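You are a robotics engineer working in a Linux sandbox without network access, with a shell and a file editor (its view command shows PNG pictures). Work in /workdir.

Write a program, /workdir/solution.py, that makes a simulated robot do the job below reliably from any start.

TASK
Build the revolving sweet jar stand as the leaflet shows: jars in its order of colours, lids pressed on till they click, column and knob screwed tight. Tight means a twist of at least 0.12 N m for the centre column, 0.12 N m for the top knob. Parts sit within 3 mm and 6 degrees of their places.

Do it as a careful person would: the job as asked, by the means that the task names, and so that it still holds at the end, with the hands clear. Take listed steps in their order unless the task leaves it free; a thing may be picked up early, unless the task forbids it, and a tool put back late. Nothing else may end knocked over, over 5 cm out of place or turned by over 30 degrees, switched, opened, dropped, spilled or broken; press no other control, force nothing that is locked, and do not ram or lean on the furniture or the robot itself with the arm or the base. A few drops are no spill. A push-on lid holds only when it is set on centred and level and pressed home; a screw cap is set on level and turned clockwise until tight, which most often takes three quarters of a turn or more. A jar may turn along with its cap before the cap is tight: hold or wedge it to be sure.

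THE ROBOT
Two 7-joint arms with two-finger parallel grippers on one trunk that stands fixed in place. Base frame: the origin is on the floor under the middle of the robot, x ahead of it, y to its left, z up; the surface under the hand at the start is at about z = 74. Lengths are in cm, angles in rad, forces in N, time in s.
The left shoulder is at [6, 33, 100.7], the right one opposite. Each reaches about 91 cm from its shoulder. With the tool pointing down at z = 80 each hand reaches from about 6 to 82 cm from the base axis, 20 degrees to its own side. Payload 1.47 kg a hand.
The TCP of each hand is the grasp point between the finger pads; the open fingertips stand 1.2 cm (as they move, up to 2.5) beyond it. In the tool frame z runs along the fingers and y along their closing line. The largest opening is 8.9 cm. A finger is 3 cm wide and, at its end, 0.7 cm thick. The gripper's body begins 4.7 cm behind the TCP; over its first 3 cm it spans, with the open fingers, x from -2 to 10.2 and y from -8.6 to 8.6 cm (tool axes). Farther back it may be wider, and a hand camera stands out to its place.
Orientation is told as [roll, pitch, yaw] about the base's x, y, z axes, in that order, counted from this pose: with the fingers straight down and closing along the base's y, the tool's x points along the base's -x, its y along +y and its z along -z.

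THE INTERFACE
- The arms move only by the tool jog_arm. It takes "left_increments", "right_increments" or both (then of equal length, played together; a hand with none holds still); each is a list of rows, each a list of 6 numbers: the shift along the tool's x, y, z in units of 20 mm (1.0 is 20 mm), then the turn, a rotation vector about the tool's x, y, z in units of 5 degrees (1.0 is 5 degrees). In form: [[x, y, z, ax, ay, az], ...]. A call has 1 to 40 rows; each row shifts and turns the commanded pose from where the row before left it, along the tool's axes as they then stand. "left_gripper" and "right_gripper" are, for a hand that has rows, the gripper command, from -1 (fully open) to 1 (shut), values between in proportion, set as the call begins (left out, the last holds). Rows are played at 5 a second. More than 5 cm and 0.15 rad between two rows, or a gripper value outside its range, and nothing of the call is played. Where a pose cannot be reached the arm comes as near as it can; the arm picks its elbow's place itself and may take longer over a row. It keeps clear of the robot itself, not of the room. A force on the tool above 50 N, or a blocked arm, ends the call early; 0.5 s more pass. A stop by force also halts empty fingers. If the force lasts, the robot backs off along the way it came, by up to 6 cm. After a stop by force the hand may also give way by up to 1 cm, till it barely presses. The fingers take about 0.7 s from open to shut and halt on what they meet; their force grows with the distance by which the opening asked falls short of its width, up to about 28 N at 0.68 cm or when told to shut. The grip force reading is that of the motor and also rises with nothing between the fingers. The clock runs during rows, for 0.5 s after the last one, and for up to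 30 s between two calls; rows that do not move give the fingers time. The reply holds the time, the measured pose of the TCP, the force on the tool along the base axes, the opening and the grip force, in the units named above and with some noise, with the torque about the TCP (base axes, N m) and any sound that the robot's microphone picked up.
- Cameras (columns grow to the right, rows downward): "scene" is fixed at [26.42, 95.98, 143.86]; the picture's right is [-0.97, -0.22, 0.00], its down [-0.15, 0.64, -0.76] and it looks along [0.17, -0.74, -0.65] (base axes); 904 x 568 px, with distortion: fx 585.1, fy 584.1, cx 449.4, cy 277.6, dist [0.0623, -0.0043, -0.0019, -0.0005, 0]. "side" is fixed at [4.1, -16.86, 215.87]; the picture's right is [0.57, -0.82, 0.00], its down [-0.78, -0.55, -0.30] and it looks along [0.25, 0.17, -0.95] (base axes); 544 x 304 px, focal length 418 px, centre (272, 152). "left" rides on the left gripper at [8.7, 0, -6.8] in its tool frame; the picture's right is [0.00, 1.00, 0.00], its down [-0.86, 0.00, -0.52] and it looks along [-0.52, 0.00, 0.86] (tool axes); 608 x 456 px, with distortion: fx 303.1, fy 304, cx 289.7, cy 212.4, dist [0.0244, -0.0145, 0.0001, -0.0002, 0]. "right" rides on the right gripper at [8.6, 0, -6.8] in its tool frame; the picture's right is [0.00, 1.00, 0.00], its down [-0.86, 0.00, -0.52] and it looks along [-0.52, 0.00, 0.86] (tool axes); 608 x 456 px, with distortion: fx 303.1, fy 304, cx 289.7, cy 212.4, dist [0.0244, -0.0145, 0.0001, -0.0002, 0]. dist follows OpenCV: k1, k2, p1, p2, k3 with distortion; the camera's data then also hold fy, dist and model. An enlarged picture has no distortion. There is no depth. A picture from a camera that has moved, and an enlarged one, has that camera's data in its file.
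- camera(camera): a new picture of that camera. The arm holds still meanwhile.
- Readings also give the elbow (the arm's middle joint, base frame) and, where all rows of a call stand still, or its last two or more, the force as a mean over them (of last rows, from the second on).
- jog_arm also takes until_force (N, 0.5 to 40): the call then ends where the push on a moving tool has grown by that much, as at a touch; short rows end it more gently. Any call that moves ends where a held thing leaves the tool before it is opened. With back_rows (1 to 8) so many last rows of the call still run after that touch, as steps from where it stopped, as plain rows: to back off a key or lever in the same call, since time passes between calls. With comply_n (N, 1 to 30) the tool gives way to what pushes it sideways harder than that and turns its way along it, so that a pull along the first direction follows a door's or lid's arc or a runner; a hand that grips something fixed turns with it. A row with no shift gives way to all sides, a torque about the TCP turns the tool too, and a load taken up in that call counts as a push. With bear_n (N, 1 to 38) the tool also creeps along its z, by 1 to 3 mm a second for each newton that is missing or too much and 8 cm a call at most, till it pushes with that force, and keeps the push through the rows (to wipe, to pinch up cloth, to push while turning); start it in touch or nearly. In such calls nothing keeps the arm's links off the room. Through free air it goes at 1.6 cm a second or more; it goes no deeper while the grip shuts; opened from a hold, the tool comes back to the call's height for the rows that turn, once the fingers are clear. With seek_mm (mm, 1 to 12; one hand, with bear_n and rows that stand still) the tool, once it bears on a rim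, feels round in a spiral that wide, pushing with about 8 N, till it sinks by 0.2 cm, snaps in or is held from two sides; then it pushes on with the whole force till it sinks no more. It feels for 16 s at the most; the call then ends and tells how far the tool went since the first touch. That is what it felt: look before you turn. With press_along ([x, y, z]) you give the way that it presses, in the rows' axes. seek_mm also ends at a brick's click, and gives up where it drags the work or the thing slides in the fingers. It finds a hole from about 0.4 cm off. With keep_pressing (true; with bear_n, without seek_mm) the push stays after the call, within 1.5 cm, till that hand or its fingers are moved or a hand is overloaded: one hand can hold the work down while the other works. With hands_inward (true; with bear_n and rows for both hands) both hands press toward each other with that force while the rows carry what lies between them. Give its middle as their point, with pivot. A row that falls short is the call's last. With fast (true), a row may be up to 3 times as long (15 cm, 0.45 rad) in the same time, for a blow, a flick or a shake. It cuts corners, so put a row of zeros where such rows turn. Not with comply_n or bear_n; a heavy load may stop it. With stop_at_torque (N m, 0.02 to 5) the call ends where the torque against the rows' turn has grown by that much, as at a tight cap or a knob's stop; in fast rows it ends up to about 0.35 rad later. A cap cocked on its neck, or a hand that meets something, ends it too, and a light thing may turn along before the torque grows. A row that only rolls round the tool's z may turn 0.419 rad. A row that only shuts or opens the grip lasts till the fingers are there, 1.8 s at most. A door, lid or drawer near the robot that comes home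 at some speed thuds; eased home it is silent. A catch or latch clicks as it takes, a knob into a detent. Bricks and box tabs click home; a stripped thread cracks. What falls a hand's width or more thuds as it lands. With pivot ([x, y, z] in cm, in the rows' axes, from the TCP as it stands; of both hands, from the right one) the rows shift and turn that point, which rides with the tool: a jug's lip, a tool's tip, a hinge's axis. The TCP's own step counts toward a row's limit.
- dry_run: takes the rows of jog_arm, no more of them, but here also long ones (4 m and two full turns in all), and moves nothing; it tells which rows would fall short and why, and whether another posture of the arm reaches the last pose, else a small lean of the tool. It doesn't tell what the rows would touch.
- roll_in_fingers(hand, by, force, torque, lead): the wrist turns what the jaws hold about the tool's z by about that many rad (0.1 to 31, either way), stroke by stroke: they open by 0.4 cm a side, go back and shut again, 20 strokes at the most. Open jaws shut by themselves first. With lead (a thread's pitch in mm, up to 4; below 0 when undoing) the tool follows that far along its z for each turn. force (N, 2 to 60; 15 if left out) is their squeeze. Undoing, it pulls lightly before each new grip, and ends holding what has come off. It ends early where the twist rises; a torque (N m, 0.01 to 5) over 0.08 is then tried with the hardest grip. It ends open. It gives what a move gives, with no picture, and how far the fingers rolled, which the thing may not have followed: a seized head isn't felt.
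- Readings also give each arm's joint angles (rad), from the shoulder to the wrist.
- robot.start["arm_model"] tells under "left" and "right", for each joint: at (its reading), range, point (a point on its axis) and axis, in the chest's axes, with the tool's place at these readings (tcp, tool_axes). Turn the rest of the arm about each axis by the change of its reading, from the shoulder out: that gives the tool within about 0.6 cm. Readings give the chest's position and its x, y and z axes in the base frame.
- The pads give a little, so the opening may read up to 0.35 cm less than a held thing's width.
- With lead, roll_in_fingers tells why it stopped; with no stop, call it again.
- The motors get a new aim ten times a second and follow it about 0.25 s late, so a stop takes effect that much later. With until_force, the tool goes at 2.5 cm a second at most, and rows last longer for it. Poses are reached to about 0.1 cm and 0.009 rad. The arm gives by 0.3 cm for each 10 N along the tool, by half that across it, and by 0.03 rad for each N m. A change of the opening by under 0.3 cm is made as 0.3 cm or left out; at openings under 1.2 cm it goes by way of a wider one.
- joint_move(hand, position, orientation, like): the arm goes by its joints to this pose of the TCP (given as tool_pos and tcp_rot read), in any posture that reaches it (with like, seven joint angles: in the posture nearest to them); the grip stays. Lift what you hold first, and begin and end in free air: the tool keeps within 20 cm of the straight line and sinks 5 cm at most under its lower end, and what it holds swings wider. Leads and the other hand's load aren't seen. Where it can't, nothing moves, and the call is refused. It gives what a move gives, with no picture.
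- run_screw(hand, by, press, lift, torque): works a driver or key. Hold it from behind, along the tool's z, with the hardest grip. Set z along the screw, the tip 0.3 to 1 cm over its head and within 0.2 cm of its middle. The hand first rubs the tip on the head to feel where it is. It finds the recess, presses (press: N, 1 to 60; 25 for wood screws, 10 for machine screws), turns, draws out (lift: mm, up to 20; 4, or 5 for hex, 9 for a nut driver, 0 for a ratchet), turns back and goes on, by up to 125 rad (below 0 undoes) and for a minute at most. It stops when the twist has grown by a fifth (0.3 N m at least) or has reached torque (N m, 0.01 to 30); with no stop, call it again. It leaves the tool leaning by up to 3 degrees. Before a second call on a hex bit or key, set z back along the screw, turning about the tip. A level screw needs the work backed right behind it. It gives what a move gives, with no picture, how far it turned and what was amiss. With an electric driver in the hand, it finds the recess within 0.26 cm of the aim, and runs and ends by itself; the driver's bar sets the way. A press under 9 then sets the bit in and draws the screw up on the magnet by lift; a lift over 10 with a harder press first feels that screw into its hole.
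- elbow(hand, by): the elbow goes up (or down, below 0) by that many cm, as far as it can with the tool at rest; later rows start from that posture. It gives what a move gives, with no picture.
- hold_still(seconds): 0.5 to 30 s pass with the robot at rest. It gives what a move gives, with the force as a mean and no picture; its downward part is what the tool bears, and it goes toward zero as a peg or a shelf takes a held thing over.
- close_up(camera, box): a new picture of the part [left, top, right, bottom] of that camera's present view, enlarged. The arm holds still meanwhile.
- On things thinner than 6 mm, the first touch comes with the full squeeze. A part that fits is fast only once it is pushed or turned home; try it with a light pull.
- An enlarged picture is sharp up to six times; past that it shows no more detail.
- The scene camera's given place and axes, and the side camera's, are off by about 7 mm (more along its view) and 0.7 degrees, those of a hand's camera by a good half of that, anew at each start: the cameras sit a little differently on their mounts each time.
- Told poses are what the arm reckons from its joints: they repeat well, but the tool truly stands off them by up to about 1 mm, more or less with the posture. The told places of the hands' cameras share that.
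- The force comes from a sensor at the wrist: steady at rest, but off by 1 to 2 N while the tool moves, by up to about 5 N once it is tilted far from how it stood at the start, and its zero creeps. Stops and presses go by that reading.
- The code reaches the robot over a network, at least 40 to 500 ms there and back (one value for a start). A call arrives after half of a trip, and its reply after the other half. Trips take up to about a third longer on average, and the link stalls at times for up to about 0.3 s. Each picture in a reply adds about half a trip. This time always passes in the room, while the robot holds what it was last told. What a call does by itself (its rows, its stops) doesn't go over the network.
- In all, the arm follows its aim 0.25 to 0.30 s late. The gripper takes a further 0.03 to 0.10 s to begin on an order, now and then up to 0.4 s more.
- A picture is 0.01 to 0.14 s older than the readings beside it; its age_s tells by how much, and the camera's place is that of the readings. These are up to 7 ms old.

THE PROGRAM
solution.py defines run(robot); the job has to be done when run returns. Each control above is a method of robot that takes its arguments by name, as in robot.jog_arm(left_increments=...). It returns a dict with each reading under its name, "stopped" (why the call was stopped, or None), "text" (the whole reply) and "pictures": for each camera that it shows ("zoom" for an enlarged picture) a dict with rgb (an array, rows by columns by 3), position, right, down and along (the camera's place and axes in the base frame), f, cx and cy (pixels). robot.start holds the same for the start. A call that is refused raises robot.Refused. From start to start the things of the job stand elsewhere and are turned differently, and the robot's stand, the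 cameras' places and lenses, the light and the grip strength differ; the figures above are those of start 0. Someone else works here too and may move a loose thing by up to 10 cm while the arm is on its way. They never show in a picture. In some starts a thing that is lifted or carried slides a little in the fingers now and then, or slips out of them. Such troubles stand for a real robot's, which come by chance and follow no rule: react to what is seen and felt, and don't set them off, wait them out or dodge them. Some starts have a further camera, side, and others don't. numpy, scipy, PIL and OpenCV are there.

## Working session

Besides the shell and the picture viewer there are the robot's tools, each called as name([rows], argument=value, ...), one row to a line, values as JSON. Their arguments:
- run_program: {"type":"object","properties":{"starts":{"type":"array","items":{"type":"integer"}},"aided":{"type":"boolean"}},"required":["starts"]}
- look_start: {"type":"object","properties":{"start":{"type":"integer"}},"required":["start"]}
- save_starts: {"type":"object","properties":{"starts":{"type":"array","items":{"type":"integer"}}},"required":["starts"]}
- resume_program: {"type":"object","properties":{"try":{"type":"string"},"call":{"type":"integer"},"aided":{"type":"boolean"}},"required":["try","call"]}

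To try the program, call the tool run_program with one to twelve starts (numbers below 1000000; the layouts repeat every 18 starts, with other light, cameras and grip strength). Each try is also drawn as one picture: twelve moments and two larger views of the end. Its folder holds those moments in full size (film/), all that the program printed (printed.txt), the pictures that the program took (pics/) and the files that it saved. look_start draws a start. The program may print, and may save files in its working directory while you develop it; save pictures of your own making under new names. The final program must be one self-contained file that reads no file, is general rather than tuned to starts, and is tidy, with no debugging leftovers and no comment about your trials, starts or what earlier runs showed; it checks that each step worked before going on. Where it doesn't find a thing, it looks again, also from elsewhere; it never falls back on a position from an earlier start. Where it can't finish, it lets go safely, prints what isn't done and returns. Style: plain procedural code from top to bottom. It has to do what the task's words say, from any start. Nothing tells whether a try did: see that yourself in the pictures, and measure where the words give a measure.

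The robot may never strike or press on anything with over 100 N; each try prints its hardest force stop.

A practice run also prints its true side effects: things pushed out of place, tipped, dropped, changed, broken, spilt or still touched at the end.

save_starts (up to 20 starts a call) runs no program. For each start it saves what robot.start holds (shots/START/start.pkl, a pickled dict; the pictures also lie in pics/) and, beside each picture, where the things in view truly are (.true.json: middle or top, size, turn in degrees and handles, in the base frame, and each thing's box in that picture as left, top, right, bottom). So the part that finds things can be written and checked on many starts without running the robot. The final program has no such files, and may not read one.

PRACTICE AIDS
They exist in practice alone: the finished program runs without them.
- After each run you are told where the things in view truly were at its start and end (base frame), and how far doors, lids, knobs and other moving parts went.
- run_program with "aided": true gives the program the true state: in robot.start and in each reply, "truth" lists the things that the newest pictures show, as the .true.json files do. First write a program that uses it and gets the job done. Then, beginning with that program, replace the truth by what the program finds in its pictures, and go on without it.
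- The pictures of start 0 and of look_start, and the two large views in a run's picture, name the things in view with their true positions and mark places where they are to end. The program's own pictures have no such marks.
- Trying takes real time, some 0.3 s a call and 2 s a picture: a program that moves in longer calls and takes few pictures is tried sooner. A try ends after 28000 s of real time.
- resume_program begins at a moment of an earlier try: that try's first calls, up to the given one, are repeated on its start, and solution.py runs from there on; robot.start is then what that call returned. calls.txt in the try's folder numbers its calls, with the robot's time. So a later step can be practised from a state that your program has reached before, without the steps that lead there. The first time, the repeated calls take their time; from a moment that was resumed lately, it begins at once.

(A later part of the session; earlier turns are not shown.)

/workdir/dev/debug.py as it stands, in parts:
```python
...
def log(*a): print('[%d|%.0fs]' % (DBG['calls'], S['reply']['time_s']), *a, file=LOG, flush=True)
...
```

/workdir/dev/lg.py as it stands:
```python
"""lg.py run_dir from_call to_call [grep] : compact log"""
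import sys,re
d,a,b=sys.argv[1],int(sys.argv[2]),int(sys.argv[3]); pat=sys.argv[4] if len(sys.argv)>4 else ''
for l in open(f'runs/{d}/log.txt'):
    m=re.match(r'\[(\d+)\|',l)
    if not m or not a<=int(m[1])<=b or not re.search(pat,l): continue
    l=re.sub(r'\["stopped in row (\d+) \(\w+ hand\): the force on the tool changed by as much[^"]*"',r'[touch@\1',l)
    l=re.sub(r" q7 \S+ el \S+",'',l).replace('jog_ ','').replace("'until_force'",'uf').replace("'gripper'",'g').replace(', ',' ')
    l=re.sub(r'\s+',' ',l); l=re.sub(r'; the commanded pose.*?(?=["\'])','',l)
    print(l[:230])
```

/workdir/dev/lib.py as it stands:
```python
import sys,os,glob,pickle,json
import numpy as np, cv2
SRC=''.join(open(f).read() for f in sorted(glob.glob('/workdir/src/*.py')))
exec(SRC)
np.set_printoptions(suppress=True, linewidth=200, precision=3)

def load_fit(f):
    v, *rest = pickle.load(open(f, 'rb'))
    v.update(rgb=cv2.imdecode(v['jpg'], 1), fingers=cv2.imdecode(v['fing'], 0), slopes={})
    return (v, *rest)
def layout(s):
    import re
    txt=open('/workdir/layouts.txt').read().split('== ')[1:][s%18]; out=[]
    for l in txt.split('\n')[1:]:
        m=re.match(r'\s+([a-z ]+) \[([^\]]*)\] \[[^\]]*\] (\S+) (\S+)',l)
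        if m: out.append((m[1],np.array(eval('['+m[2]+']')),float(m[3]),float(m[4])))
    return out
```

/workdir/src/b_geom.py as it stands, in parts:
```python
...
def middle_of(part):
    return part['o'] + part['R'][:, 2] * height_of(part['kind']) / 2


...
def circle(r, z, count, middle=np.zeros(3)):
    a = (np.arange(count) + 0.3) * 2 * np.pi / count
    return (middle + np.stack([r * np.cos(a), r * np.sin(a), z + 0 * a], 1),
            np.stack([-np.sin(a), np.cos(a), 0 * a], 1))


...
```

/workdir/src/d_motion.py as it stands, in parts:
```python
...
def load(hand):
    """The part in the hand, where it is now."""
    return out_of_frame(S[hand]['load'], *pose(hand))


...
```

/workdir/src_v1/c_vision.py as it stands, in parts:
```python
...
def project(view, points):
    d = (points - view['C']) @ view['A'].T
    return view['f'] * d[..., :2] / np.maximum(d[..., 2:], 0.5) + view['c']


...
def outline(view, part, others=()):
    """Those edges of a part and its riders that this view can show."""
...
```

run_program(starts=[7,8,9,10,11,12,13,14], aided=true)

```text
start 7: the program ran to its end; ended at 1328 s after 558 calls; force stops 0; side effects: none; picture: runs/021_start7/film.png
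truly, at the start (base frame, cm): jar stand foot middle [41.8, 12.3, 77.8], turned -68.0 degrees; thrust bearing middle [55.1, 31.4, 74.5], turned 101.0 degrees; large jar carrier middle [41.1, 36.1, 75.5], turned -94.0 degrees; red sweet jar middle [35.6, 59.9, 77.1], turned 137.0 degrees; yellow sweet jar middle [24.5, -7.0, 77.1], turned -62.0 degrees; green sweet jar middle [57.8, 44.4, 77.1], turned -173.0 degrees; purple sweet jar middle [26.6, -23.2, 77.1], turned 162.0 degrees; thrust bearing middle [26.1, 9.5, 74.5], turned 103.0 degrees; small jar carrier middle [41.7, -14.8, 75.5], turned 87.0 degrees; orange sweet jar middle [26.0, 41.2, 77.1], turned 1.0 degrees; blue sweet jar middle [56.9, -27.9, 77.1], turned 154.0 degrees; white sweet jar middle [37.4, -30.6, 77.1], turned -60.0 degrees; centre column middle [60.8, 19.8, 75.6], turned 3.0 degrees; top knob middle [58.2, -14.0, 75.3], turned -114.0 degrees; jar lid middle [44.0, 56.0, 75.3], turned -105.0 degrees; jar lid middle [23.3, 26.4, 75.3], turned -101.0 degrees
truly, at the end (base frame, cm): jar stand foot middle [41.8, 12.3, 77.8], turned -69.0 degrees; thrust bearing middle [41.7, 12.4, 76.9], turned 98.0 degrees; large jar carrier middle [41.7, 12.3, 78.9], turned -93.0 degrees; red sweet jar middle [46.4, 16.5, 80.9], turned 176.0 degrees; yellow sweet jar middle [37.7, 16.9, 80.9], turned 56.0 degrees; green sweet jar middle [37.1, 8.2, 80.9], turned 44.0 degrees; purple sweet jar middle [45.8, 7.7, 80.9], turned -108.0 degrees; thrust bearing middle [41.7, 12.3, 88.5], turned 130.0 degrees; small jar carrier middle [41.8, 12.3, 90.5], turned 85.0 degrees; orange sweet jar middle [47.1, 12.0, 92.5], turned -29.0 degrees; blue sweet jar middle [39.6, 17.1, 92.5], turned 180.0 degrees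; white sweet jar middle [38.7, 8.0, 92.5], turned -40.0 degrees; centre column middle [41.8, 12.3, 86.9], turned 77.0 degrees; top knob middle [41.8, 12.3, 93.9], turned -116.0 degrees; jar lid middle [37.1, 8.2, 84.5], turned -134.0 degrees; jar lid middle [38.7, 8.0, 96.1], turned -56.0 degrees
The stand is built.

start 8: the program ran to its end; ended at 1258 s after 553 calls; force stops 0; side effects: none; picture: runs/021_start8/film.png
truly, at the start (base frame, cm): jar stand foot middle [45.4, 22.5, 77.8], turned -53.0 degrees; thrust bearing middle [70.4, 14.2, 74.5], turned -55.0 degrees; large jar carrier middle [47.7, 51.9, 75.5], turned -98.0 degrees; red sweet jar middle [31.3, 72.5, 77.1], turned 156.0 degrees; yellow sweet jar middle [33.1, 1.9, 77.1], turned 106.0 degrees; green sweet jar middle [31.3, 58.9, 77.1], turned 157.0 degrees; purple sweet jar middle [62.3, 0.9, 77.1], turned 121.0 degrees; thrust bearing middle [64.2, 15.1, 74.5], turned 48.0 degrees; small jar carrier middle [47.6, -4.7, 75.5], turned 90.0 degrees; orange sweet jar middle [30.3, 48.0, 77.1], turned -107.0 degrees; blue sweet jar middle [34.5, -9.5, 77.1], turned -9.0 degrees; white sweet jar middle [40.3, -19.5, 77.1], turned 169.0 degrees; centre column middle [67.0, 28.4, 75.6], turned 92.0 degrees; top knob middle [61.5, 28.3, 75.3], turned 93.0 degrees; jar lid middle [39.4, 68.7, 75.3], turned 77.0 degrees; jar lid middle [32.6, 38.8, 75.3], turned -83.0 degrees
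truly, at the end (base frame, cm): jar stand foot middle [45.3, 22.5, 77.8], turned -54.0 degrees; thrust bearing middle [45.3, 22.4, 88.5], turned 3.0 degrees; large jar carrier middle [45.3, 22.5, 78.9], turned -95.0 degrees; red sweet jar middle [50.0, 26.5, 80.9], turned 105.0 degrees; yellow sweet jar middle [41.4, 27.2, 80.9], turned -159.0 degrees; green sweet jar middle [40.6, 18.4, 80.9], turned -13.0 degrees; purple sweet jar middle [49.3, 17.8, 80.9], turned 70.0 degrees; thrust bearing middle [45.3, 22.5, 76.9], turned 47.0 degrees; small jar carrier middle [45.3, 22.5, 90.5], turned 89.0 degrees; orange sweet jar middle [42.7, 26.9, 92.5], turned 165.0 degrees; blue sweet jar middle [42.6, 17.9, 92.5], turned 41.0 degrees; white sweet jar middle [50.6, 22.3, 92.5], turned 170.0 degrees; centre column middle [45.3, 22.5, 86.9], turned -115.0 degrees; top knob middle [45.3, 22.5, 93.9], turned 172.0 degrees; jar lid middle [50.0, 26.5, 84.5], turned 63.0 degrees; jar lid middle [49.3, 17.8, 84.5], turned -34.0 degrees
Trouble: the column slipped out of the fingers
Trouble: the red jar slipped out of the fingers
Trouble: the purple jar slipped out of the fingers
Trouble: the purple jar slipped out of the fingers
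The stand is built.

start 9: the program ran to its end; ended at 1184 s after 571 calls; force stops 0; side effects: none; picture: runs/021_start9/film.png
truly, at the start (base frame, cm): jar stand foot middle [44.6, 24.7, 77.8], turned -97.0 degrees; thrust bearing middle [60.4, 60.2, 74.5], turned 58.0 degrees; large jar carrier middle [47.0, 53.3, 75.5], turned -93.0 degrees; red sweet jar middle [35.5, 73.2, 77.1], turned -92.0 degrees; yellow sweet jar middle [29.8, 2.7, 77.1], turned -83.0 degrees; green sweet jar middle [30.8, 59.0, 77.1], turned 71.0 degrees; purple sweet jar middle [34.7, -21.6, 77.1], turned -38.0 degrees; thrust bearing middle [66.3, 13.9, 74.5], turned -37.0 degrees; small jar carrier middle [48.3, 1.5, 75.5], turned -90.0 degrees; orange sweet jar middle [28.6, 49.3, 77.1], turned 40.0 degrees; blue sweet jar middle [30.4, -7.3, 77.1], turned -22.0 degrees; white sweet jar middle [48.1, -18.5, 77.1], turned 127.0 degrees; centre column middle [65.6, 8.0, 75.6], turned 51.0 degrees; top knob middle [58.3, 25.1, 75.3], turned -1.0 degrees; jar lid middle [43.9, 70.7, 75.3], turned -160.0 degrees; jar lid middle [35.9, 37.5, 75.3], turned -56.0 degrees
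truly, at the end (base frame, cm): jar stand foot middle [44.6, 24.7, 77.8], turned -97.0 degrees; large jar carrier middle [44.6, 24.8, 78.9], turned -90.0 degrees; red sweet jar middle [48.9, 29.0, 80.9], turned -50.0 degrees; yellow sweet jar middle [40.3, 29.1, 80.9], turned -26.0 degrees; green sweet jar middle [40.2, 20.4, 80.9], turned -119.0 degrees; purple sweet jar middle [48.9, 20.4, 80.9], turned 33.0 degrees; thrust bearing middle [44.6, 24.7, 88.5], turned -40.0 degrees; small jar carrier middle [44.6, 24.8, 90.5], turned -91.0 degrees; orange sweet jar middle [47.3, 29.3, 92.5], turned 71.0 degrees; blue sweet jar middle [39.4, 24.9, 92.5], turned -19.0 degrees; white sweet jar middle [47.2, 20.2, 92.5], turned 69.0 degrees; centre column middle [44.6, 24.7, 86.9], turned 141.0 degrees; top knob middle [44.6, 24.7, 93.9], turned 33.0 degrees; jar lid middle [48.9, 29.0, 84.5], turned -177.0 degrees; jar lid middle [48.9, 20.4, 84.5], turned 164.0 degrees; jar lid middle [40.3, 29.1, 84.5], turned -21.0 degrees
The stand is built.

start 10: the program ran to its end; ended at 732 s after 347 calls; force stops 0; side effects: none; picture: runs/021_start10/film.png
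truly, at the start (base frame, cm): jar stand foot middle [45.1, 22.6, 77.8], turned -97.0 degrees; thrust bearing middle [65.6, 33.1, 74.5], turned 85.0 degrees; large jar carrier middle [48.2, 42.6, 75.5], turned -89.0 degrees; red sweet jar middle [57.5, 58.4, 77.1], turned 84.0 degrees; yellow sweet jar middle [32.0, -26.6, 77.1], turned -151.0 degrees; green sweet jar middle [31.5, 53.8, 77.1], turned 19.0 degrees; purple sweet jar middle [52.8, -24.6, 77.1], turned 105.0 degrees; thrust bearing middle [28.5, 20.7, 74.5], turned -95.0 degrees; small jar carrier middle [45.5, -7.7, 75.5], turned -88.0 degrees; orange sweet jar middle [30.7, 42.8, 77.1], turned -69.0 degrees; blue sweet jar middle [30.4, -16.4, 77.1], turned -65.0 degrees; white sweet jar middle [59.6, -8.3, 77.1], turned 79.0 degrees; centre column middle [63.6, 42.8, 75.6], turned -47.0 degrees; top knob middle [47.5, 10.5, 75.3], turned 170.0 degrees; jar lid middle [47.4, 65.0, 75.3], turned 94.0 degrees; jar lid middle [31.1, 31.0, 75.3], turned -131.0 degrees
truly, at the end (base frame, cm): jar stand foot middle [45.1, 22.6, 77.8], turned -97.0 degrees; thrust bearing middle [45.0, 22.7, 76.9], turned 87.0 degrees; large jar carrier middle [45.0, 22.7, 78.9], turned -78.0 degrees; red sweet jar middle [48.3, 27.8, 80.9], turned 138.0 degrees; yellow sweet jar middle [39.9, 26.0, 80.9], turned 113.0 degrees; green sweet jar middle [41.7, 17.4, 80.9], turned -127.0 degrees; purple sweet jar middle [50.3, 19.3, 80.9], turned 71.0 degrees; thrust bearing middle [45.0, 22.6, 88.5], turned -7.0 degrees; small jar carrier middle [45.0, 22.6, 90.5], turned -48.0 degrees; orange sweet jar middle [30.7, 42.8, 77.1], turned -69.0 degrees; blue sweet jar middle [30.4, -16.4, 77.1], turned -65.0 degrees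; white sweet jar middle [59.6, -8.3, 77.1], turned 79.0 degrees; centre column middle [45.1, 22.6, 86.9], turned -21.0 degrees; top knob middle [47.5, 10.5, 75.3], turned 170.0 degrees; jar lid middle [39.9, 26.0, 84.5], turned 41.0 degrees; jar lid middle [31.1, 31.0, 75.3], turned -131.0 degrees
Trouble: no hand can get at the knob
Trouble: no hand can get at the knob
Trouble: no hand can get at the knob
Trouble: no hand can get at the knob
Trouble: no hand can get at the knob
Not done: the knob, the orange jar, the blue jar, the white jar, the lid of the orange jar, the lid of the blue jar, the lid of the white jar

start 11: the program ran to its end; ended at 259 s after 132 calls; force stops 0; side effects: none; picture: runs/021_start11/film.png
truly, at the start (base frame, cm): jar stand foot middle [53.1, 11.4, 77.8], turned -83.0 degrees; thrust bearing middle [70.2, 62.7, 74.5], turned -161.0 degrees; large jar carrier middle [55.7, 41.7, 75.5], turned -94.0 degrees; red sweet jar middle [48.2, 69.4, 77.1], turned 76.0 degrees; yellow sweet jar middle [40.1, -27.6, 77.1], turned 27.0 degrees; green sweet jar middle [39.9, 51.7, 77.1], turned -171.0 degrees; purple sweet jar middle [76.7, -33.0, 77.1], turned 7.0 degrees; thrust bearing middle [74.6, -9.6, 74.5], turned 3.0 degrees; small jar carrier middle [58.3, -8.5, 75.5], turned -90.0 degrees; orange sweet jar middle [41.1, 37.9, 77.1], turned -83.0 degrees; blue sweet jar middle [44.3, -4.2, 77.1], turned -19.0 degrees; white sweet jar middle [62.4, -36.7, 77.1], turned -29.0 degrees; centre column middle [78.6, 40.0, 75.6], turned 157.0 degrees; top knob middle [70.5, 5.0, 75.3], turned -154.0 degrees; jar lid middle [56.7, 56.1, 75.3], turned -101.0 degrees; jar lid middle [40.4, 27.6, 75.3], turned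 178.0 degrees
truly, at the end (base frame, cm): jar stand foot middle [53.1, 11.4, 77.8], turned -83.0 degrees; thrust bearing middle [53.1, 11.3, 76.9], turned -159.0 degrees; large jar carrier middle [53.1, 11.4, 78.9], turned -107.0 degrees; red sweet jar middle [48.2, 69.4, 77.1], turned 76.0 degrees; yellow sweet jar middle [40.1, -27.6, 77.1], turned 27.0 degrees; green sweet jar middle [39.9, 51.7, 77.1], turned -171.0 degrees; purple sweet jar middle [76.7, -33.0, 77.1], turned 7.0 degrees; thrust bearing middle [74.6, -9.6, 74.5], turned 3.0 degrees; small jar carrier middle [58.3, -8.5, 75.5], turned -90.0 degrees; orange sweet jar middle [41.1, 37.9, 77.1], turned -83.0 degrees; blue sweet jar middle [44.3, -4.2, 77.1], turned -19.0 degrees; white sweet jar middle [62.4, -36.7, 77.1], turned -29.0 degrees; centre column middle [78.6, 40.0, 75.6], turned 157.0 degrees; top knob middle [70.5, 5.0, 75.3], turned -154.0 degrees; jar lid middle [56.7, 56.1, 75.3], turned -101.0 degrees; jar lid middle [40.4, 27.6, 75.3], turned 178.0 degrees
Trouble: the column was not found
Not done: the column, the red jar, the yellow jar, the green jar, the purple jar, the lid of the red jar, the lid of the yellow jar, the lid of the green jar, the lid of the purple jar, the upper bearing, the small carrier, the knob, the orange jar, the blue jar, the white jar, the lid of the orange jar, the lid of the blue jar, the lid of the white jar

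start 12: the program ran to its end; ended at 1281 s after 563 calls; force stops 0; side effects: none; picture: runs/021_start12/film.png
truly, at the start (base frame, cm): jar stand foot middle [41.9, 7.6, 77.8], turned -88.0 degrees; thrust bearing middle [62.7, 21.8, 74.5], turned -23.0 degrees; large jar carrier middle [44.3, 29.4, 75.5], turned 95.0 degrees; red sweet jar middle [34.2, 48.6, 77.1], turned -65.0 degrees; yellow sweet jar middle [29.2, -11.9, 77.1], turned 45.0 degrees; green sweet jar middle [48.2, 53.7, 77.1], turned -71.0 degrees; purple sweet jar middle [27.0, -26.5, 77.1], turned -127.0 degrees; thrust bearing middle [62.4, 5.8, 74.5], turned -62.0 degrees; small jar carrier middle [47.7, -12.2, 75.5], turned -169.0 degrees; orange sweet jar middle [29.6, 24.1, 77.1], turned -86.0 degrees; blue sweet jar middle [56.2, -33.8, 77.1], turned 158.0 degrees; white sweet jar middle [37.4, -27.3, 77.1], turned 95.0 degrees; centre column middle [53.5, 15.2, 80.3], turned -88.0 degrees; top knob middle [33.4, -3.6, 75.3], turned -123.0 degrees; jar lid middle [32.8, 59.1, 75.3], turned 111.0 degrees; jar lid middle [22.0, 23.2, 75.3], turned 145.0 degrees
truly, at the end (base frame, cm): jar stand foot middle [41.7, 7.5, 77.8], turned -88.0 degrees; thrust bearing middle [41.7, 7.5, 76.9], turned -10.0 degrees; large jar carrier middle [41.7, 7.6, 78.9], turned 100.0 degrees; red sweet jar middle [45.1, 12.6, 80.9], turned -40.0 degrees; yellow sweet jar middle [36.7, 11.1, 80.9], turned 145.0 degrees; green sweet jar middle [38.1, 2.5, 80.9], turned 102.0 degrees; purple sweet jar middle [46.7, 4.0, 80.9], turned -24.0 degrees; small jar carrier middle [41.6, 7.5, 90.5], turned -167.0 degrees; orange sweet jar middle [40.6, 12.6, 92.5], turned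 -174.0 degrees; blue sweet jar middle [37.8, 3.9, 92.5], turned -171.0 degrees; white sweet jar middle [46.7, 6.0, 92.5], turned 43.0 degrees; centre column middle [41.7, 7.5, 86.9], turned -107.0 degrees; top knob middle [41.7, 7.5, 93.9], turned -36.0 degrees; jar lid middle [38.1, 2.5, 84.5], turned -28.0 degrees; jar lid middle [37.8, 3.9, 96.1], turned 97.0 degrees; jar lid middle [36.7, 11.1, 84.5], turned -114.0 degrees
Trouble: the lid 4 was not where the fingers went
The stand is built.

start 13: the program ran to its end; ended at 192 s after 126 calls; force stops 0; side effects: none; picture: runs/021_start13/film.png
truly, at the start (base frame, cm): jar stand foot middle [50.1, 17.9, 77.8], turned -98.0 degrees; thrust bearing middle [62.2, 22.2, 74.5], turned 155.0 degrees; large jar carrier middle [54.2, 40.7, 75.5], turned -94.0 degrees; red sweet jar middle [37.0, 54.2, 77.1], turned -88.0 degrees; yellow sweet jar middle [33.7, -8.9, 77.1], turned 166.0 degrees; green sweet jar middle [39.2, 64.7, 77.1], turned 103.0 degrees; purple sweet jar middle [44.7, -31.6, 77.1], turned 81.0 degrees; thrust bearing middle [77.2, 26.1, 74.5], turned 46.0 degrees; small jar carrier middle [51.4, -4.8, 75.5], turned -99.0 degrees; orange sweet jar middle [39.3, 43.6, 77.1], turned 2.0 degrees; blue sweet jar middle [37.6, -20.7, 77.1], turned -54.0 degrees; white sweet jar middle [53.5, -23.9, 77.1], turned -73.0 degrees; centre column middle [67.5, 3.6, 75.6], turned 57.0 degrees; top knob middle [69.0, -10.2, 75.3], turned -40.0 degrees; jar lid middle [68.1, 56.2, 75.3], turned -88.0 degrees; jar lid middle [33.6, 33.8, 75.3], turned 30.0 degrees
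truly, at the end (base frame, cm): jar stand foot middle [55.4, 12.8, 77.8], turned -104.0 degrees; thrust bearing middle [66.0, 24.0, 74.5], turned 157.0 degrees; large jar carrier middle [54.2, 40.7, 75.5], turned -94.0 degrees; red sweet jar middle [37.0, 54.2, 77.1], turned -88.0 degrees; yellow sweet jar middle [33.7, -8.9, 77.1], turned 166.0 degrees; green sweet jar middle [39.2, 64.7, 77.1], turned 103.0 degrees; purple sweet jar middle [44.7, -31.6, 77.1], turned 81.0 degrees; thrust bearing middle [77.2, 26.1, 74.5], turned 46.0 degrees; small jar carrier middle [51.4, -4.8, 75.5], turned -99.0 degrees; orange sweet jar middle [39.3, 43.6, 77.1], turned 2.0 degrees; blue sweet jar middle [37.6, -20.7, 77.1], turned -54.0 degrees; white sweet jar middle [53.5, -23.9, 77.1], turned -73.0 degrees; centre column middle [67.5, 3.6, 75.6], turned 57.0 degrees; top knob middle [69.0, -10.2, 75.3], turned -40.0 degrees; jar lid middle [68.1, 56.2, 75.3], turned -88.0 degrees; jar lid middle [33.6, 33.8, 75.3], turned 30.0 degrees
Trouble: the stand is not where it was
Trouble: the stand is not where it was
Trouble: the stand is not where it was
Trouble: the stand is not where it was
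Trouble: the stand is not where it was
Not done: the lower bearing, the large carrier, the column, the red jar, the yellow jar, the green jar, the purple jar, the lid of the red jar, the lid of the yellow jar, the lid of the green jar, the lid of the purple jar, the upper bearing, the small carrier, the knob, the orange jar, the blue jar, the white jar, the lid of the orange jar, the lid of the blue jar, the lid of the white jar

start 14: the program ran to its end; ended at 1188 s after 573 calls; force stops 0; side effects: none; picture: runs/021_start14/film.png
truly, at the start (base frame, cm): jar stand foot middle [54.8, 17.5, 77.8], turned -78.0 degrees; thrust bearing middle [70.9, 20.7, 74.5], turned 136.0 degrees; large jar carrier middle [56.4, 39.3, 75.5], turned -91.0 degrees; red sweet jar middle [41.4, 41.6, 77.1], turned -91.0 degrees; yellow sweet jar middle [40.1, -10.8, 77.1], turned -78.0 degrees; green sweet jar middle [70.5, 56.7, 77.1], turned -163.0 degrees; purple sweet jar middle [39.4, -30.1, 77.1], turned 147.0 degrees; thrust bearing middle [50.8, -22.9, 74.5], turned 177.0 degrees; small jar carrier middle [56.7, -4.8, 75.5], turned -111.0 degrees; orange sweet jar middle [45.4, 58.6, 77.1], turned -41.0 degrees; blue sweet jar middle [42.6, -20.7, 77.1], turned -4.0 degrees; white sweet jar middle [56.2, -33.0, 77.1], turned -126.0 degrees; centre column middle [77.6, 8.3, 75.6], turned 80.0 degrees; top knob middle [71.8, -10.7, 75.3], turned 147.0 degrees; jar lid middle [60.8, 58.3, 75.3], turned 7.0 degrees; jar lid middle [42.8, 32.5, 75.3], turned -94.0 degrees
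truly, at the end (base frame, cm): jar stand foot middle [54.7, 17.5, 77.8], turned -78.0 degrees; thrust bearing middle [54.7, 17.5, 76.9], turned 126.0 degrees; large jar carrier middle [54.7, 17.5, 78.9], turned -81.0 degrees; red sweet jar middle [58.2, 22.4, 80.9], turned -99.0 degrees; yellow sweet jar middle [49.8, 21.0, 80.9], turned 173.0 degrees; green sweet jar middle [51.0, 12.5, 80.9], turned 76.0 degrees; purple sweet jar middle [59.7, 13.8, 80.9], turned -177.0 degrees; thrust bearing middle [54.8, 17.4, 88.5], turned -130.0 degrees; small jar carrier middle [54.7, 17.5, 90.5], turned -114.0 degrees; orange sweet jar middle [58.8, 20.5, 92.5], turned -61.0 degrees; blue sweet jar middle [49.9, 19.7, 92.5], turned -24.0 degrees; white sweet jar middle [55.2, 12.2, 92.5], turned 124.0 degrees; centre column middle [54.7, 17.5, 86.9], turned -62.0 degrees; top knob middle [54.7, 17.5, 93.9], turned 132.0 degrees; jar lid middle [58.2, 22.4, 84.5], turned 65.0 degrees; jar lid middle [58.8, 20.5, 96.1], turned -91.0 degrees
Trouble: the large carrier was not where the fingers went
The stand is built.
```

```bash
cd /workdir && ls runs | tail -12 && for s in 7 8 9 10 11 12 13 14; do echo == $s; python3 dev/lg.py 021_start$s 0 999 'TROUBLE|LOSE|thud|DRY' | cut -c1-170 | head -9; grep -E "^\[[0-9|s]*\] roll" runs/021_start$s/log.txt | sed -E 's/^(\[[0-9|s]*\]).*force.: 15\} \[[^,]*, [^,]*, ([0-9.]+)\].*el [0-9/]*/\1 z\2/' | cut -c1-110; done
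```

```text
019_start4
019_start5
019_start6
020_start6
021_start10
021_start11
021_start12
021_start13
021_start14
021_start7
021_start8
021_start9
== 7
[97|266s] z89.39 ['fingers rolled: 18.85', 'strokes: 7']
[98|287s] z89.38 ['fingers rolled: 0.017', 'strokes: 2', 'stopped: the twist at the wrist rose to the torque a
[342|801s] z96.33 ['fingers rolled: 17.453', 'strokes: 7']
[343|862s] z96.03 ['fingers rolled: 15.533', 'strokes: 6']
[344|904s] z95.9 ['fingers rolled: 4.503', 'strokes: 5', 'stopped: the twist at the wrist rose to the torque a
== 8
[100|218s] LOSE column [66.17 40.2 77.1 ] None since lift 31.0 
[100|218s] TROUBLE Trouble('the column slipped out of the fingers') 
[124|333s] LOSE red jar [31.54 72.53 74.06] None since lift 95.3 
[135|354s] LOSE red jar [37.85 75.8 77.03] None since lift 116.6 
[135|354s] TROUBLE Trouble('the red jar slipped out of the fingers') 
[201|476s] LOSE purple jar [62.25 0.96 77.09] None since lift 39.7 
[201|476s] TROUBLE Trouble('the purple jar slipped out of the fingers') 
[212|494s] LOSE purple jar [62.28 0.95 77.08] None since lift 18.2 
[212|494s] TROUBLE Trouble('the purple jar slipped out of the fingers') 
[118|322s] z89.41 ['fingers rolled: 18.151', 'strokes: 8', 'stopped: the twist at the wrist rose to the torque
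[404|901s] z96.45 ['fingers rolled: 19.722', 'strokes: 7']
[405|962s] z96.05 ['fingers rolled: 15.533', 'strokes: 6']
[406|987s] z95.97 ['fingers rolled: 2.321', 'strokes: 3', 'stopped: the twist at the wrist rose to the torque 
== 9
[111|261s] z89.64 ['fingers rolled: 18.675', 'strokes: 7']
[112|286s] z89.55 ['fingers rolled: 2.286', 'strokes: 3', 'stopped: the twist at the wrist rose to the torque 
[385|773s] z96.35 ['fingers rolled: 17.104', 'strokes: 6']
[386|834s] z95.95 ['fingers rolled: 15.708', 'strokes: 6']
[387|877s] z95.85 ['fingers rolled: 4.922', 'strokes: 5', 'stopped: the twist at the wrist rose to the torque 
== 10
[345|724s] TROUBLE Trouble('no hand can get at the knob') 
[345|724s] TROUBLE Trouble('no hand can get at the knob') 
[345|724s] TROUBLE Trouble('no hand can get at the knob') 
[345|724s] TROUBLE Trouble('no hand can get at the knob') 
[345|724s] TROUBLE Trouble('no hand can get at the knob') 
[112|283s] z89.49 ['fingers rolled: 18.675', 'strokes: 7']
[113|304s] z89.49 ['fingers rolled: 0.017', 'strokes: 2', 'stopped: the twist at the wrist rose to the torque 
== 11
[66|142s] LOSE column [84.31 37.72 75.57] None since lift 23.9 
[130|254s] TROUBLE Trouble('the column was not found') 
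== 12
[475|1115s] LOSE lid 4 [30.04 2.71 74.08] None since lift 43.7 
[475|1115s] TROUBLE Trouble('the lid 4 was not where the fingers went') 
[106|295s] z89.36 ['fingers rolled: 18.588', 'strokes: 8', 'stopped: the twist at the wrist rose to the torque
[348|796s] z96.36 ['fingers rolled: 19.722', 'strokes: 7']
[349|856s] z96.13 ['fingers rolled: 15.359', 'strokes: 6']
[350|881s] z96.05 ['fingers rolled: 2.304', 'strokes: 3', 'stopped: the twist at the wrist rose to the torque 
== 13
[41|85s] TROUBLE Trouble('the stand is not where it was') 
[60|108s] TROUBLE Trouble('the stand is not where it was') 
[79|131s] TROUBLE Trouble('the stand is not where it was') 
[98|154s] TROUBLE Trouble('the stand is not where it was') 
[117|176s] TROUBLE Trouble('the stand is not where it was') 
== 14
[54|111s] LOSE large carrier [56.43 39.27 74.09] None since lift 27.6 
[54|111s] TROUBLE Trouble('the large carrier was not where the fingers went') 
[118|274s] z89.52 ['fingers rolled: 18.85', 'strokes: 7']
[119|294s] z89.53 ['fingers rolled: 0.017', 'strokes: 2', 'stopped: the twist at the wrist rose to the torque 
[410|830s] z96.4 ['fingers rolled: 18.85', 'strokes: 7']
[411|891s] z96.04 ['fingers rolled: 15.533', 'strokes: 6']
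[412|923s] z95.96 ['fingers rolled: 3.194', 'strokes: 4', 'stopped: the twist at the wrist rose to the torque 
```

View /workdir/runs/021_start8/film.png

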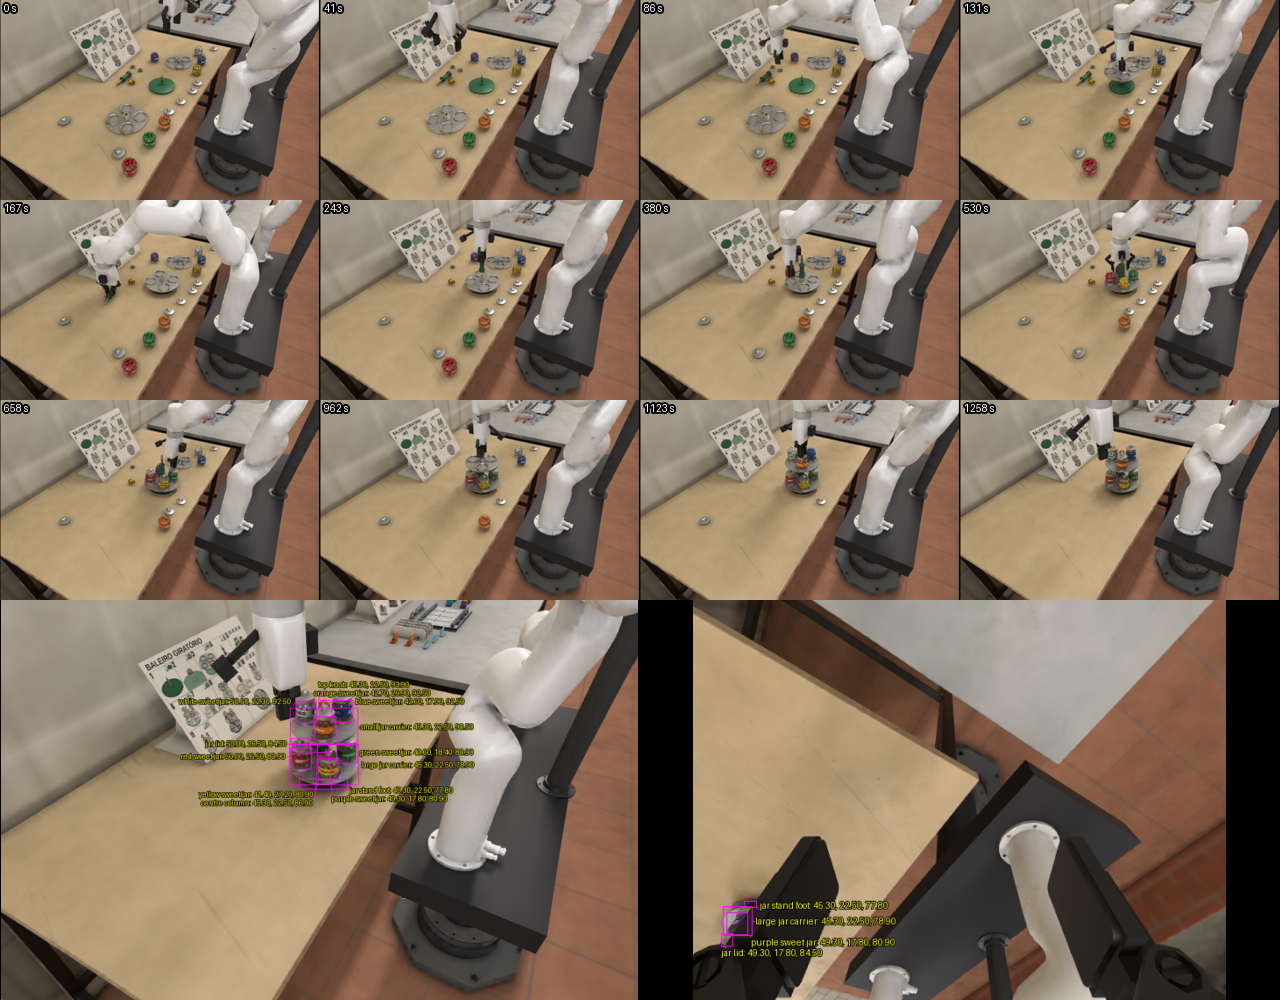

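```bash
cd /workdir && python3 dev/lg.py 021_start11 0 72 'SPOT' | cut -c1-700 | head -3;  python3 dev/lg.py 021_start11 62 72 | cut -c1-200; echo; python3 dev/lg.py 021_start12 468 484 | cut -c1-200; echo; python3 dev/lg.py 021_start14 47 62 | cut -c1-200; echo;  python3 dev/lg.py 021_start13 26 41 'fit|STEP|GRIP' | cut -c1-200
```

```text
[25|40s] SPOTTED foot 53,11 0.84 | large carrier 56,42 0.77 | small carrier 58,-9 0.74 | red jar 48,69 0.49 | yellow jar 40,-28 0.46 | green jar 40,52 0.53 | purple jar 76,-33 0.55 | orange jar 41,38 0.52 | blue jar 44,-4 0.44 | c
[69|149s] SPOTTED MISSING ['column'] 
[72|156s] SPOTTED MISSING ['column'] 
[62|133s] fit f011_c62_largecarrier o [53.08 11.39 77.4 ] d [0.03 0.05 0. ] axis [ 0. -0. 1.] yaw 27.7 score 0.87 ERR [-0.02 -0.02 -0. ] tilt 0 yaw -107.0 
[62|133s] STEP add_screw ('column' 'large carrier') real 243s cpu 31s 
[64|140s] l 20 {g: 0.1} [79.57 39.78 83.37] [0.002 0.845 2.742] F [-0.2 0.3 0.1] gap 3.96 
[65|142s] elbo l 0 {'by': 5.56} [79.53 39.72 83.32] [0.0 0.846 2.74] F [-0.5 0.3 0.0] gap 3.96 
[66|142s] fit f012_c66_column o [84.45 37.5 75.57] d [ 0.14 -0.23 0. ] axis [-0.92 0.39 0. ] yaw 157.2 score 0.37 ERR [ 0.04 -0.06 -0.03] tilt 90 yaw 157.0 
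[66|142s] recognise [84.66 38.01 75.57] [-0.95 0.3 0. ] score 0.33 
[66|142s] LOSE column [84.31 37.72 75.57] None since lift 23.9 
[68|149s] l 26 {g: -1.0} [71.32 43.09 101.01] [-0.005 0.002 -1.543] F [0.0 0.3 0.2] gap 8.88 
[69|149s] SPOTTED MISSING ['column'] 
[71|156s] l 27 {g: -1.0} [72.02 35.97 101.04] [0.002 0.002 1.742] F [0.1 0.4 0.3] gap 8.88 
[72|156s] SPOTTED MISSING ['column'] 

[468|1100s] l 2 [40.78 12.42 102.53] [-0.002 0.003 3.142] F [0.4 -0.6 0.5] gap 0.0 
[468|1100s] STEP add_lid ('small carrier' 1) real 1785s cpu 67s 
[470|1108s] l 29 {g: 0.23} [30.11 2.61 84.11] [-0.001 -0.143 0.522] F [0.5 -0.6 0.5] gap 3.4 
[471|1108s] fit f104_c471_lid o [30.04 2.71 74.08] d [-0.32 0.08 0. ] axis [0. 0. 1.] yaw 0.0 score 0.98 ERR? 
[471|1108s] GRIP lid 4 left [ 3.67 -0.15 0. ] move cost 4.86 
[472|1109s] l 1 [29.99 2.63 84.03] [0.005 -0.152 0.52] F [0.5 -0.4 0.5] gap 3.4 
[473|1112s] l 12 {uf: 5} [30.08 2.61 80.24] [-0.002 -0.156 0.524] F [0.7 -0.5 1.9] gap 3.4 [touch@10] 
[474|1113s] l 1 {g: 0.23} [30.03 2.69 80.25] [0.0 -0.156 0.524] F [0.6 -0.7 2.0] gap 3.4 
[475|1115s] l 3 [30.04 2.7 86.22] [-0.002 -0.154 0.524] F [0.0 -0.6 0.6] gap 3.4 
[475|1115s] LOSE lid 4 [30.04 2.71 74.08] None since lift 43.7 
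[475|1115s] TROUBLE Trouble('the lid 4 was not where the fingers went') 
[477|1123s] l 36 [37.85 50.27 109.98] [-0.003 -0.004 -2.143] F [0.2 -0.5 0.7] gap 3.4 
[479|1133s] r 40 {g: 0.23} [26.37 20.51 94.28] [0.0 -0.002 -2.938] F [-0.1 -0.5 0.2] gap 3.37 
[480|1135s] r 6 {g: 0.23} [22.05 23.14 83.82] [0.002 -0.003 -2.876] F [-0.1 -0.7 0.5] gap 3.37 
[481|1135s] fit f105_c481_lid o [22.02 23.3 74.08] d [-0.14 0.13 0. ] axis [0. 0. 1.] yaw 0.0 score 0.96 ERR [0.02 0.1 0.08] tilt 0 yaw 145.0 
[481|1135s] GRIP lid 6 right [0.26 0. 0. ] move cost 2.92 
[482|1136s] r 1 [22.12 23.25 83.93] [0.0 0.005 -2.885] F [0.1 -0.6 0.3] gap 3.37 
[483|1140s] r 13 {uf: 5} [21.92 23.35 77.78] [0.0 0.005 -2.885] F [0.0 -0.6 0.5] gap 3.37 
[484|1141s] r 1 {g: 1.0} [21.92 23.36 77.78] [0.0 0.004 -2.885] F [0.1 -0.7 0.7] gap 1.78 

[48|100s] l 13 {g: 0.05} [56.5 39.29 86.95] [0.005 -0.002 -2.094] F [0.0 -0.4 -0.3] gap 4.16 
[49|100s] fit f008_c49_largecarrier o [56.43 39.27 74.09] d [-0.04 0. 0. ] axis [0. 0. 1.] yaw 44.2 score 0.90 ERR [ 0.03 -0.03 0.09] tilt 0 yaw -91.0 
[49|100s] GRIP large carrier left [1.05 0. 0. ] build cost 0.73 
[50|102s] l 1 [56.51 39.27 86.97] [0.005 -0.002 -2.094] F [0.0 -0.5 0.1] gap 4.16 
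[51|106s] l 18 {uf: 5} [56.28 39.37 77.89] [0.004 -0.004 -2.094] F [-0.1 -0.3 0.0] gap 4.16 
[52|108s] l 1 {g: 1.0} [56.28 39.36 77.91] [0.005 -0.002 -2.094] F [0.0 -0.4 -0.1] gap 0.0 
[53|109s] l 1 {g: 0.05} [56.28 39.36 77.91] [0.005 -0.002 -2.094] F [-0.3 -0.4 0.1] gap 4.21 
[54|111s] l 5 [56.29 39.28 86.96] [0.005 -0.002 -2.094] F [-0.4 -0.2 -0.2] gap 4.21 
[54|111s] LOSE large carrier [56.43 39.27 74.09] None since lift 27.6 
[54|111s] TROUBLE Trouble('the large carrier was not where the fingers went') 
[56|113s] l 10 {g: -1.0} [56.32 43.27 101.09] [-0.004 0.0 -1.522] F [-0.3 0.0 -0.1] gap 8.88 
[57|113s] SPOTTED large carrier 61,45 0.84 MISSING [] 
[59|119s] l 18 {g: 0.05} [61.21 44.94 86.97] [-0.002 0.0 2.882] F [-0.2 -0.3 -0.1] gap 4.16 
[60|119s] fit f009_c60_largecarrier o [61.15 44.88 74.09] d [-0.05 -0.06 0. ] axis [0. 0. 1.] yaw 43.1 score 0.93 ERR [-0.05 -0.02 0.09] tilt 0 yaw -92.0 
[60|119s] GRIP large carrier left [6.02 0. 0. ] build cost 0.51 
[61|120s] l 1 [61.19 44.94 86.97] [-0.002 0.0 2.883] F [-0.3 -0.4 -0.1] gap 4.16 
[62|125s] l 18 {uf: 5} [61.16 44.95 77.94] [-0.002 -0.002 2.883] F [0.0 -0.3 0.0] gap 4.16 

[28|71s] fit f001_c28_foot o [49.93 17.92 74. ] d [-0.17 0.17 0. ] axis [0. 0. 1.] yaw 0.0 score 0.93 ERR [-0.17 0.02 0. ] tilt 0 yaw -98.0 
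[29|71s] fit f002_c29_foot o [49.93 17.91 74.1 ] d [ 0.01 -0.01 0.1 ] axis [0. 0. 1.] yaw 0.0 score 0.93 ERR [-0.17 0.01 0.1 ] tilt 0 yaw -98.0 
[29|71s] STEP add_bearing ('lower bearing',) real 150s cpu 31s 
[32|75s] fit f003_c32_bearing o [62.12 22.16 74.1 ] d [-0.09 0.18 0. ] axis [0. 0. 1.] yaw 0.0 score 0.98 ERR [-0.08 -0.04 0.1 ] tilt 0 yaw 155.0 
[32|75s] GRIP bearing 1 left [0.26 0. 0. ] build cost 0.53 
[36|81s] fit f004_c36_bearing o [62.06 22.1 73.99] d [-0.08 -0.01 -0.11] axis [0.02 0.01 1. ] yaw -0.0 score 0.85 ERR [-0.13 -0. -0.01] tilt 0 yaw 155.0 
[40|85s] fit f005_c40_bearing o [49.95 17.93 84.01] d [-0.06 -0.02 -0.12] axis [0.01 0.01 1. ] yaw -0.0 score 0.88 ERR [-0.14 -0.06 0.01] tilt 0 yaw 155.0 
[41|85s] fit f006_c41_foot o [48.99 18.24 74.1 ] d [-0.94 0.33 0. ] axis [0. 0. 1.] yaw 0.0 score 0.08 ERR? 
```

```bash
cd /workdir && python3 - <<'EOF'
exec(open('dev/lib.py').read())
import glob
ims=[cv2.imread(glob.glob('runs/021_start11/f*c66_column.jpg')[0])]
for f in sorted(glob.glob('runs/021_start11/w*.pkl'))[:2]:
    ims.append(pickle.load(open(f,'rb'))['rgb'][:,:,::-1])
cv2.imwrite('v/s.jpg',np.hstack([cv2.resize(i,(532,399)) for i in ims]))
EOF
```

```text
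(no output)
```

View /workdir/v/s.jpg

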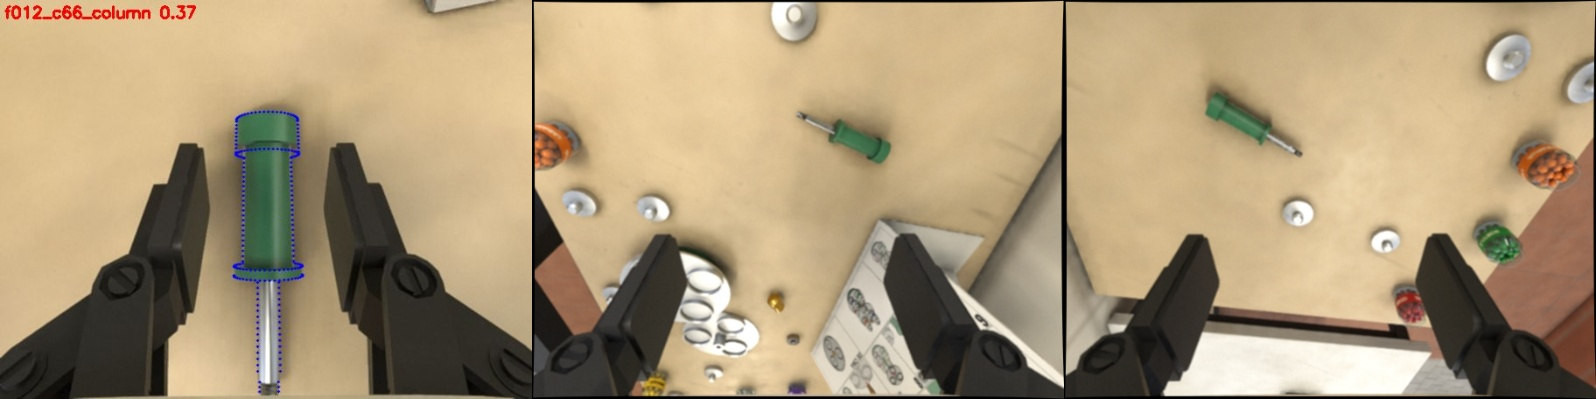

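```bash
cd /workdir && python3 - <<'EOF'
import re,glob,numpy as np,collections
T=collections.defaultdict(list)
for f in glob.glob('runs/019_*/log.txt')+glob.glob('runs/021_*/log.txt'):
    L=open(f).read().split('\n')
    for i,l in enumerate(L):
        m=re.search(r'fit f\d+_c(\d+)_(\w+) o \[([^\]]*)\].*axis \[([^\]]*)\].*score (\S+) (.*)',l)
        if not m: continue
        o=np.array(m[3].split(),float); ax=np.array(m[4].split(),float)
        prev=L[i-1]; nxt=L[i+1]
        ctx='ref' if "'gripper': 1.0" in prev else 'load' if 'LOAD' in nxt else 'insp' if ('GRIP' in nxt or 'recognise' in nxt or 'LOSE' in nxt) else 'sight' if m[2] in('foot','largecarrier','smallcarrier') else 'insp'
        e=re.search(r'ERR \[([^\]]*)\]',m[6]); err=np.linalg.norm(np.array(e[1].split(),float)) if e else 9
        ok= err<.6 or (m[2] in('lid','bearing') and 'LOSE' not in nxt)
        T[m[2]+('L' if ax[2]<.7 else ''),ctx,ok].append(float(m[5]))
for k in sorted(T): v=np.sort(T[k]); print(k,len(v),v[:4] if k[2] else v[::-1][:6],'med',np.median(v))
EOF
```

```text
('bearing', 'insp', np.True_) 35 [0.79 0.8  0.9  0.9 ] med 0.96
('bearing', 'load', np.True_) 43 [0.5  0.56 0.58 0.6 ] med 0.84
('bearing', 'ref', np.True_) 35 [0.52 0.64 0.68 0.69] med 0.81
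('column', 'insp', np.True_) 13 [0.73 0.73 0.73 0.76] med 0.79
('column', 'load', False) 1 [0.69] med 0.69
('column', 'load', np.True_) 22 [0.55 0.65 0.68 0.68] med 0.755
('column', 'ref', np.True_) 13 [0.57 0.62 0.65 0.66] med 0.71
('columnL', 'insp', np.True_) 15 [0.37 0.56 0.56 0.57] med 0.61
('columnL', 'load', np.True_) 3 [0.56 0.76 0.82] med 0.76
('columnL', 'ref', False) 2 [0.65 0.65] med 0.65
('columnL', 'ref', np.True_) 12 [0.62 0.62 0.64 0.68] med 0.8
('foot', 'sight', False) 5 [0.1  0.08 0.08 0.08 0.07] med 0.08
('foot', 'sight', np.True_) 83 [0.59 0.61 0.62 0.64] med 0.9
('jar', 'insp', False) 3 [0.19 0.1  0.09] med 0.1
('jar', 'insp', np.True_) 76 [0.62 0.65 0.65 0.65] med 0.73
('jar', 'load', np.True_) 74 [0.56 0.56 0.57 0.58] med 0.635
('jar', 'ref', np.True_) 76 [0.55 0.57 0.58 0.59] med 0.66
('knob', 'insp', False) 1 [0.29] med 0.29
('knob', 'insp', np.True_) 28 [0.4  0.62 0.63 0.64] med 0.71
('knob', 'load', np.True_) 101 [0.49 0.5  0.51 0.51] med 0.67
('knob', 'ref', np.True_) 27 [0.68 0.68 0.68 0.68] med 0.73
('knobL', 'insp', False) 2 [0.11 0.09] med 0.1
('knobL', 'insp', np.True_) 20 [0.33 0.55 0.6  0.6 ] med 0.685
('knobL', 'load', np.True_) 7 [0.66 0.68 0.69 0.72] med 0.72
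('knobL', 'ref', np.True_) 19 [0.51 0.52 0.56 0.61] med 0.67
('largecarrier', 'insp', np.True_) 14 [0.86 0.86 0.88 0.88] med 0.9
('largecarrier', 'load', np.True_) 14 [0.4  0.51 0.53 0.57] med 0.795
('largecarrier', 'ref', np.True_) 13 [0.58 0.68 0.74 0.77] med 0.82
('largecarrier', 'sight', np.True_) 230 [0.49 0.49 0.51 0.51] med 0.66
('lid', 'insp', True) 74 [0.86 0.87 0.91 0.93] med 0.98
('lid', 'load', True) 73 [0.68 0.68 0.69 0.7 ] med 0.84
('lid', 'ref', True) 73 [0.73 0.75 0.77 0.77] med 0.86
('smallcarrier', 'insp', np.True_) 13 [0.81 0.87 0.9  0.91] med 0.92
('smallcarrier', 'load', np.True_) 13 [0.49 0.53 0.54 0.73] med 0.78
('smallcarrier', 'ref', np.True_) 13 [0.54 0.75 0.76 0.79] med 0.81
('smallcarrier', 'sight', False) 1 [0.26] med 0.26
('smallcarrier', 'sight', np.True_) 147 [0.5  0.55 0.55 0.58] med 0.86
```

```bash
cd /workdir && python3 - <<'EOF'
exec(open('dev/lib.py').read())
ims=[]
for f in ['runs/021_start11/f012_c66_column.pkl']+glob.glob('runs/021_start9/f*column.pkl')[:0]+sorted(glob.glob('runs/021_start9/f*column.pkl'))[:1]:
    v,*_,r=load_fit(f); u=project(v,middle_of(r)); k=4
    im=cv2.resize(v['rgb'][:,:,::-1],None,fx=k,fy=k,interpolation=cv2.INTER_CUBIC)
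    for p in project(v,outline(v,r)[0]): cv2.circle(im,tuple(int(a) for a in (p+.5)*k),2,(255,0,0),-1)
    c=project(v,r['o']+r['R'][:,2]*4)*k
    ims.append(cv2.getRectSubPix(im,(400,900),tuple(float(a) for a in c)))
for f in ['runs/017_start0/w144.pkl','runs/017_start0/w147.pkl']:
    v=pickle.load(open(f,'rb')); c=project(v,np.array([49.2,57.1,76.6])); print(c)
    ims.append(cv2.resize(cv2.getRectSubPix(v['rgb'][:,:,::-1].copy(),(100,225),tuple(float(a) for a in c)),(400,900),interpolation=cv2.INTER_CUBIC))
cv2.imwrite('v/s.jpg',cv2.resize(np.hstack(ims),None,fx=.7,fy=.7,interpolation=cv2.INTER_AREA))
EOF
```

```text
[351.489 181.996]
[212.995 135.827]
```

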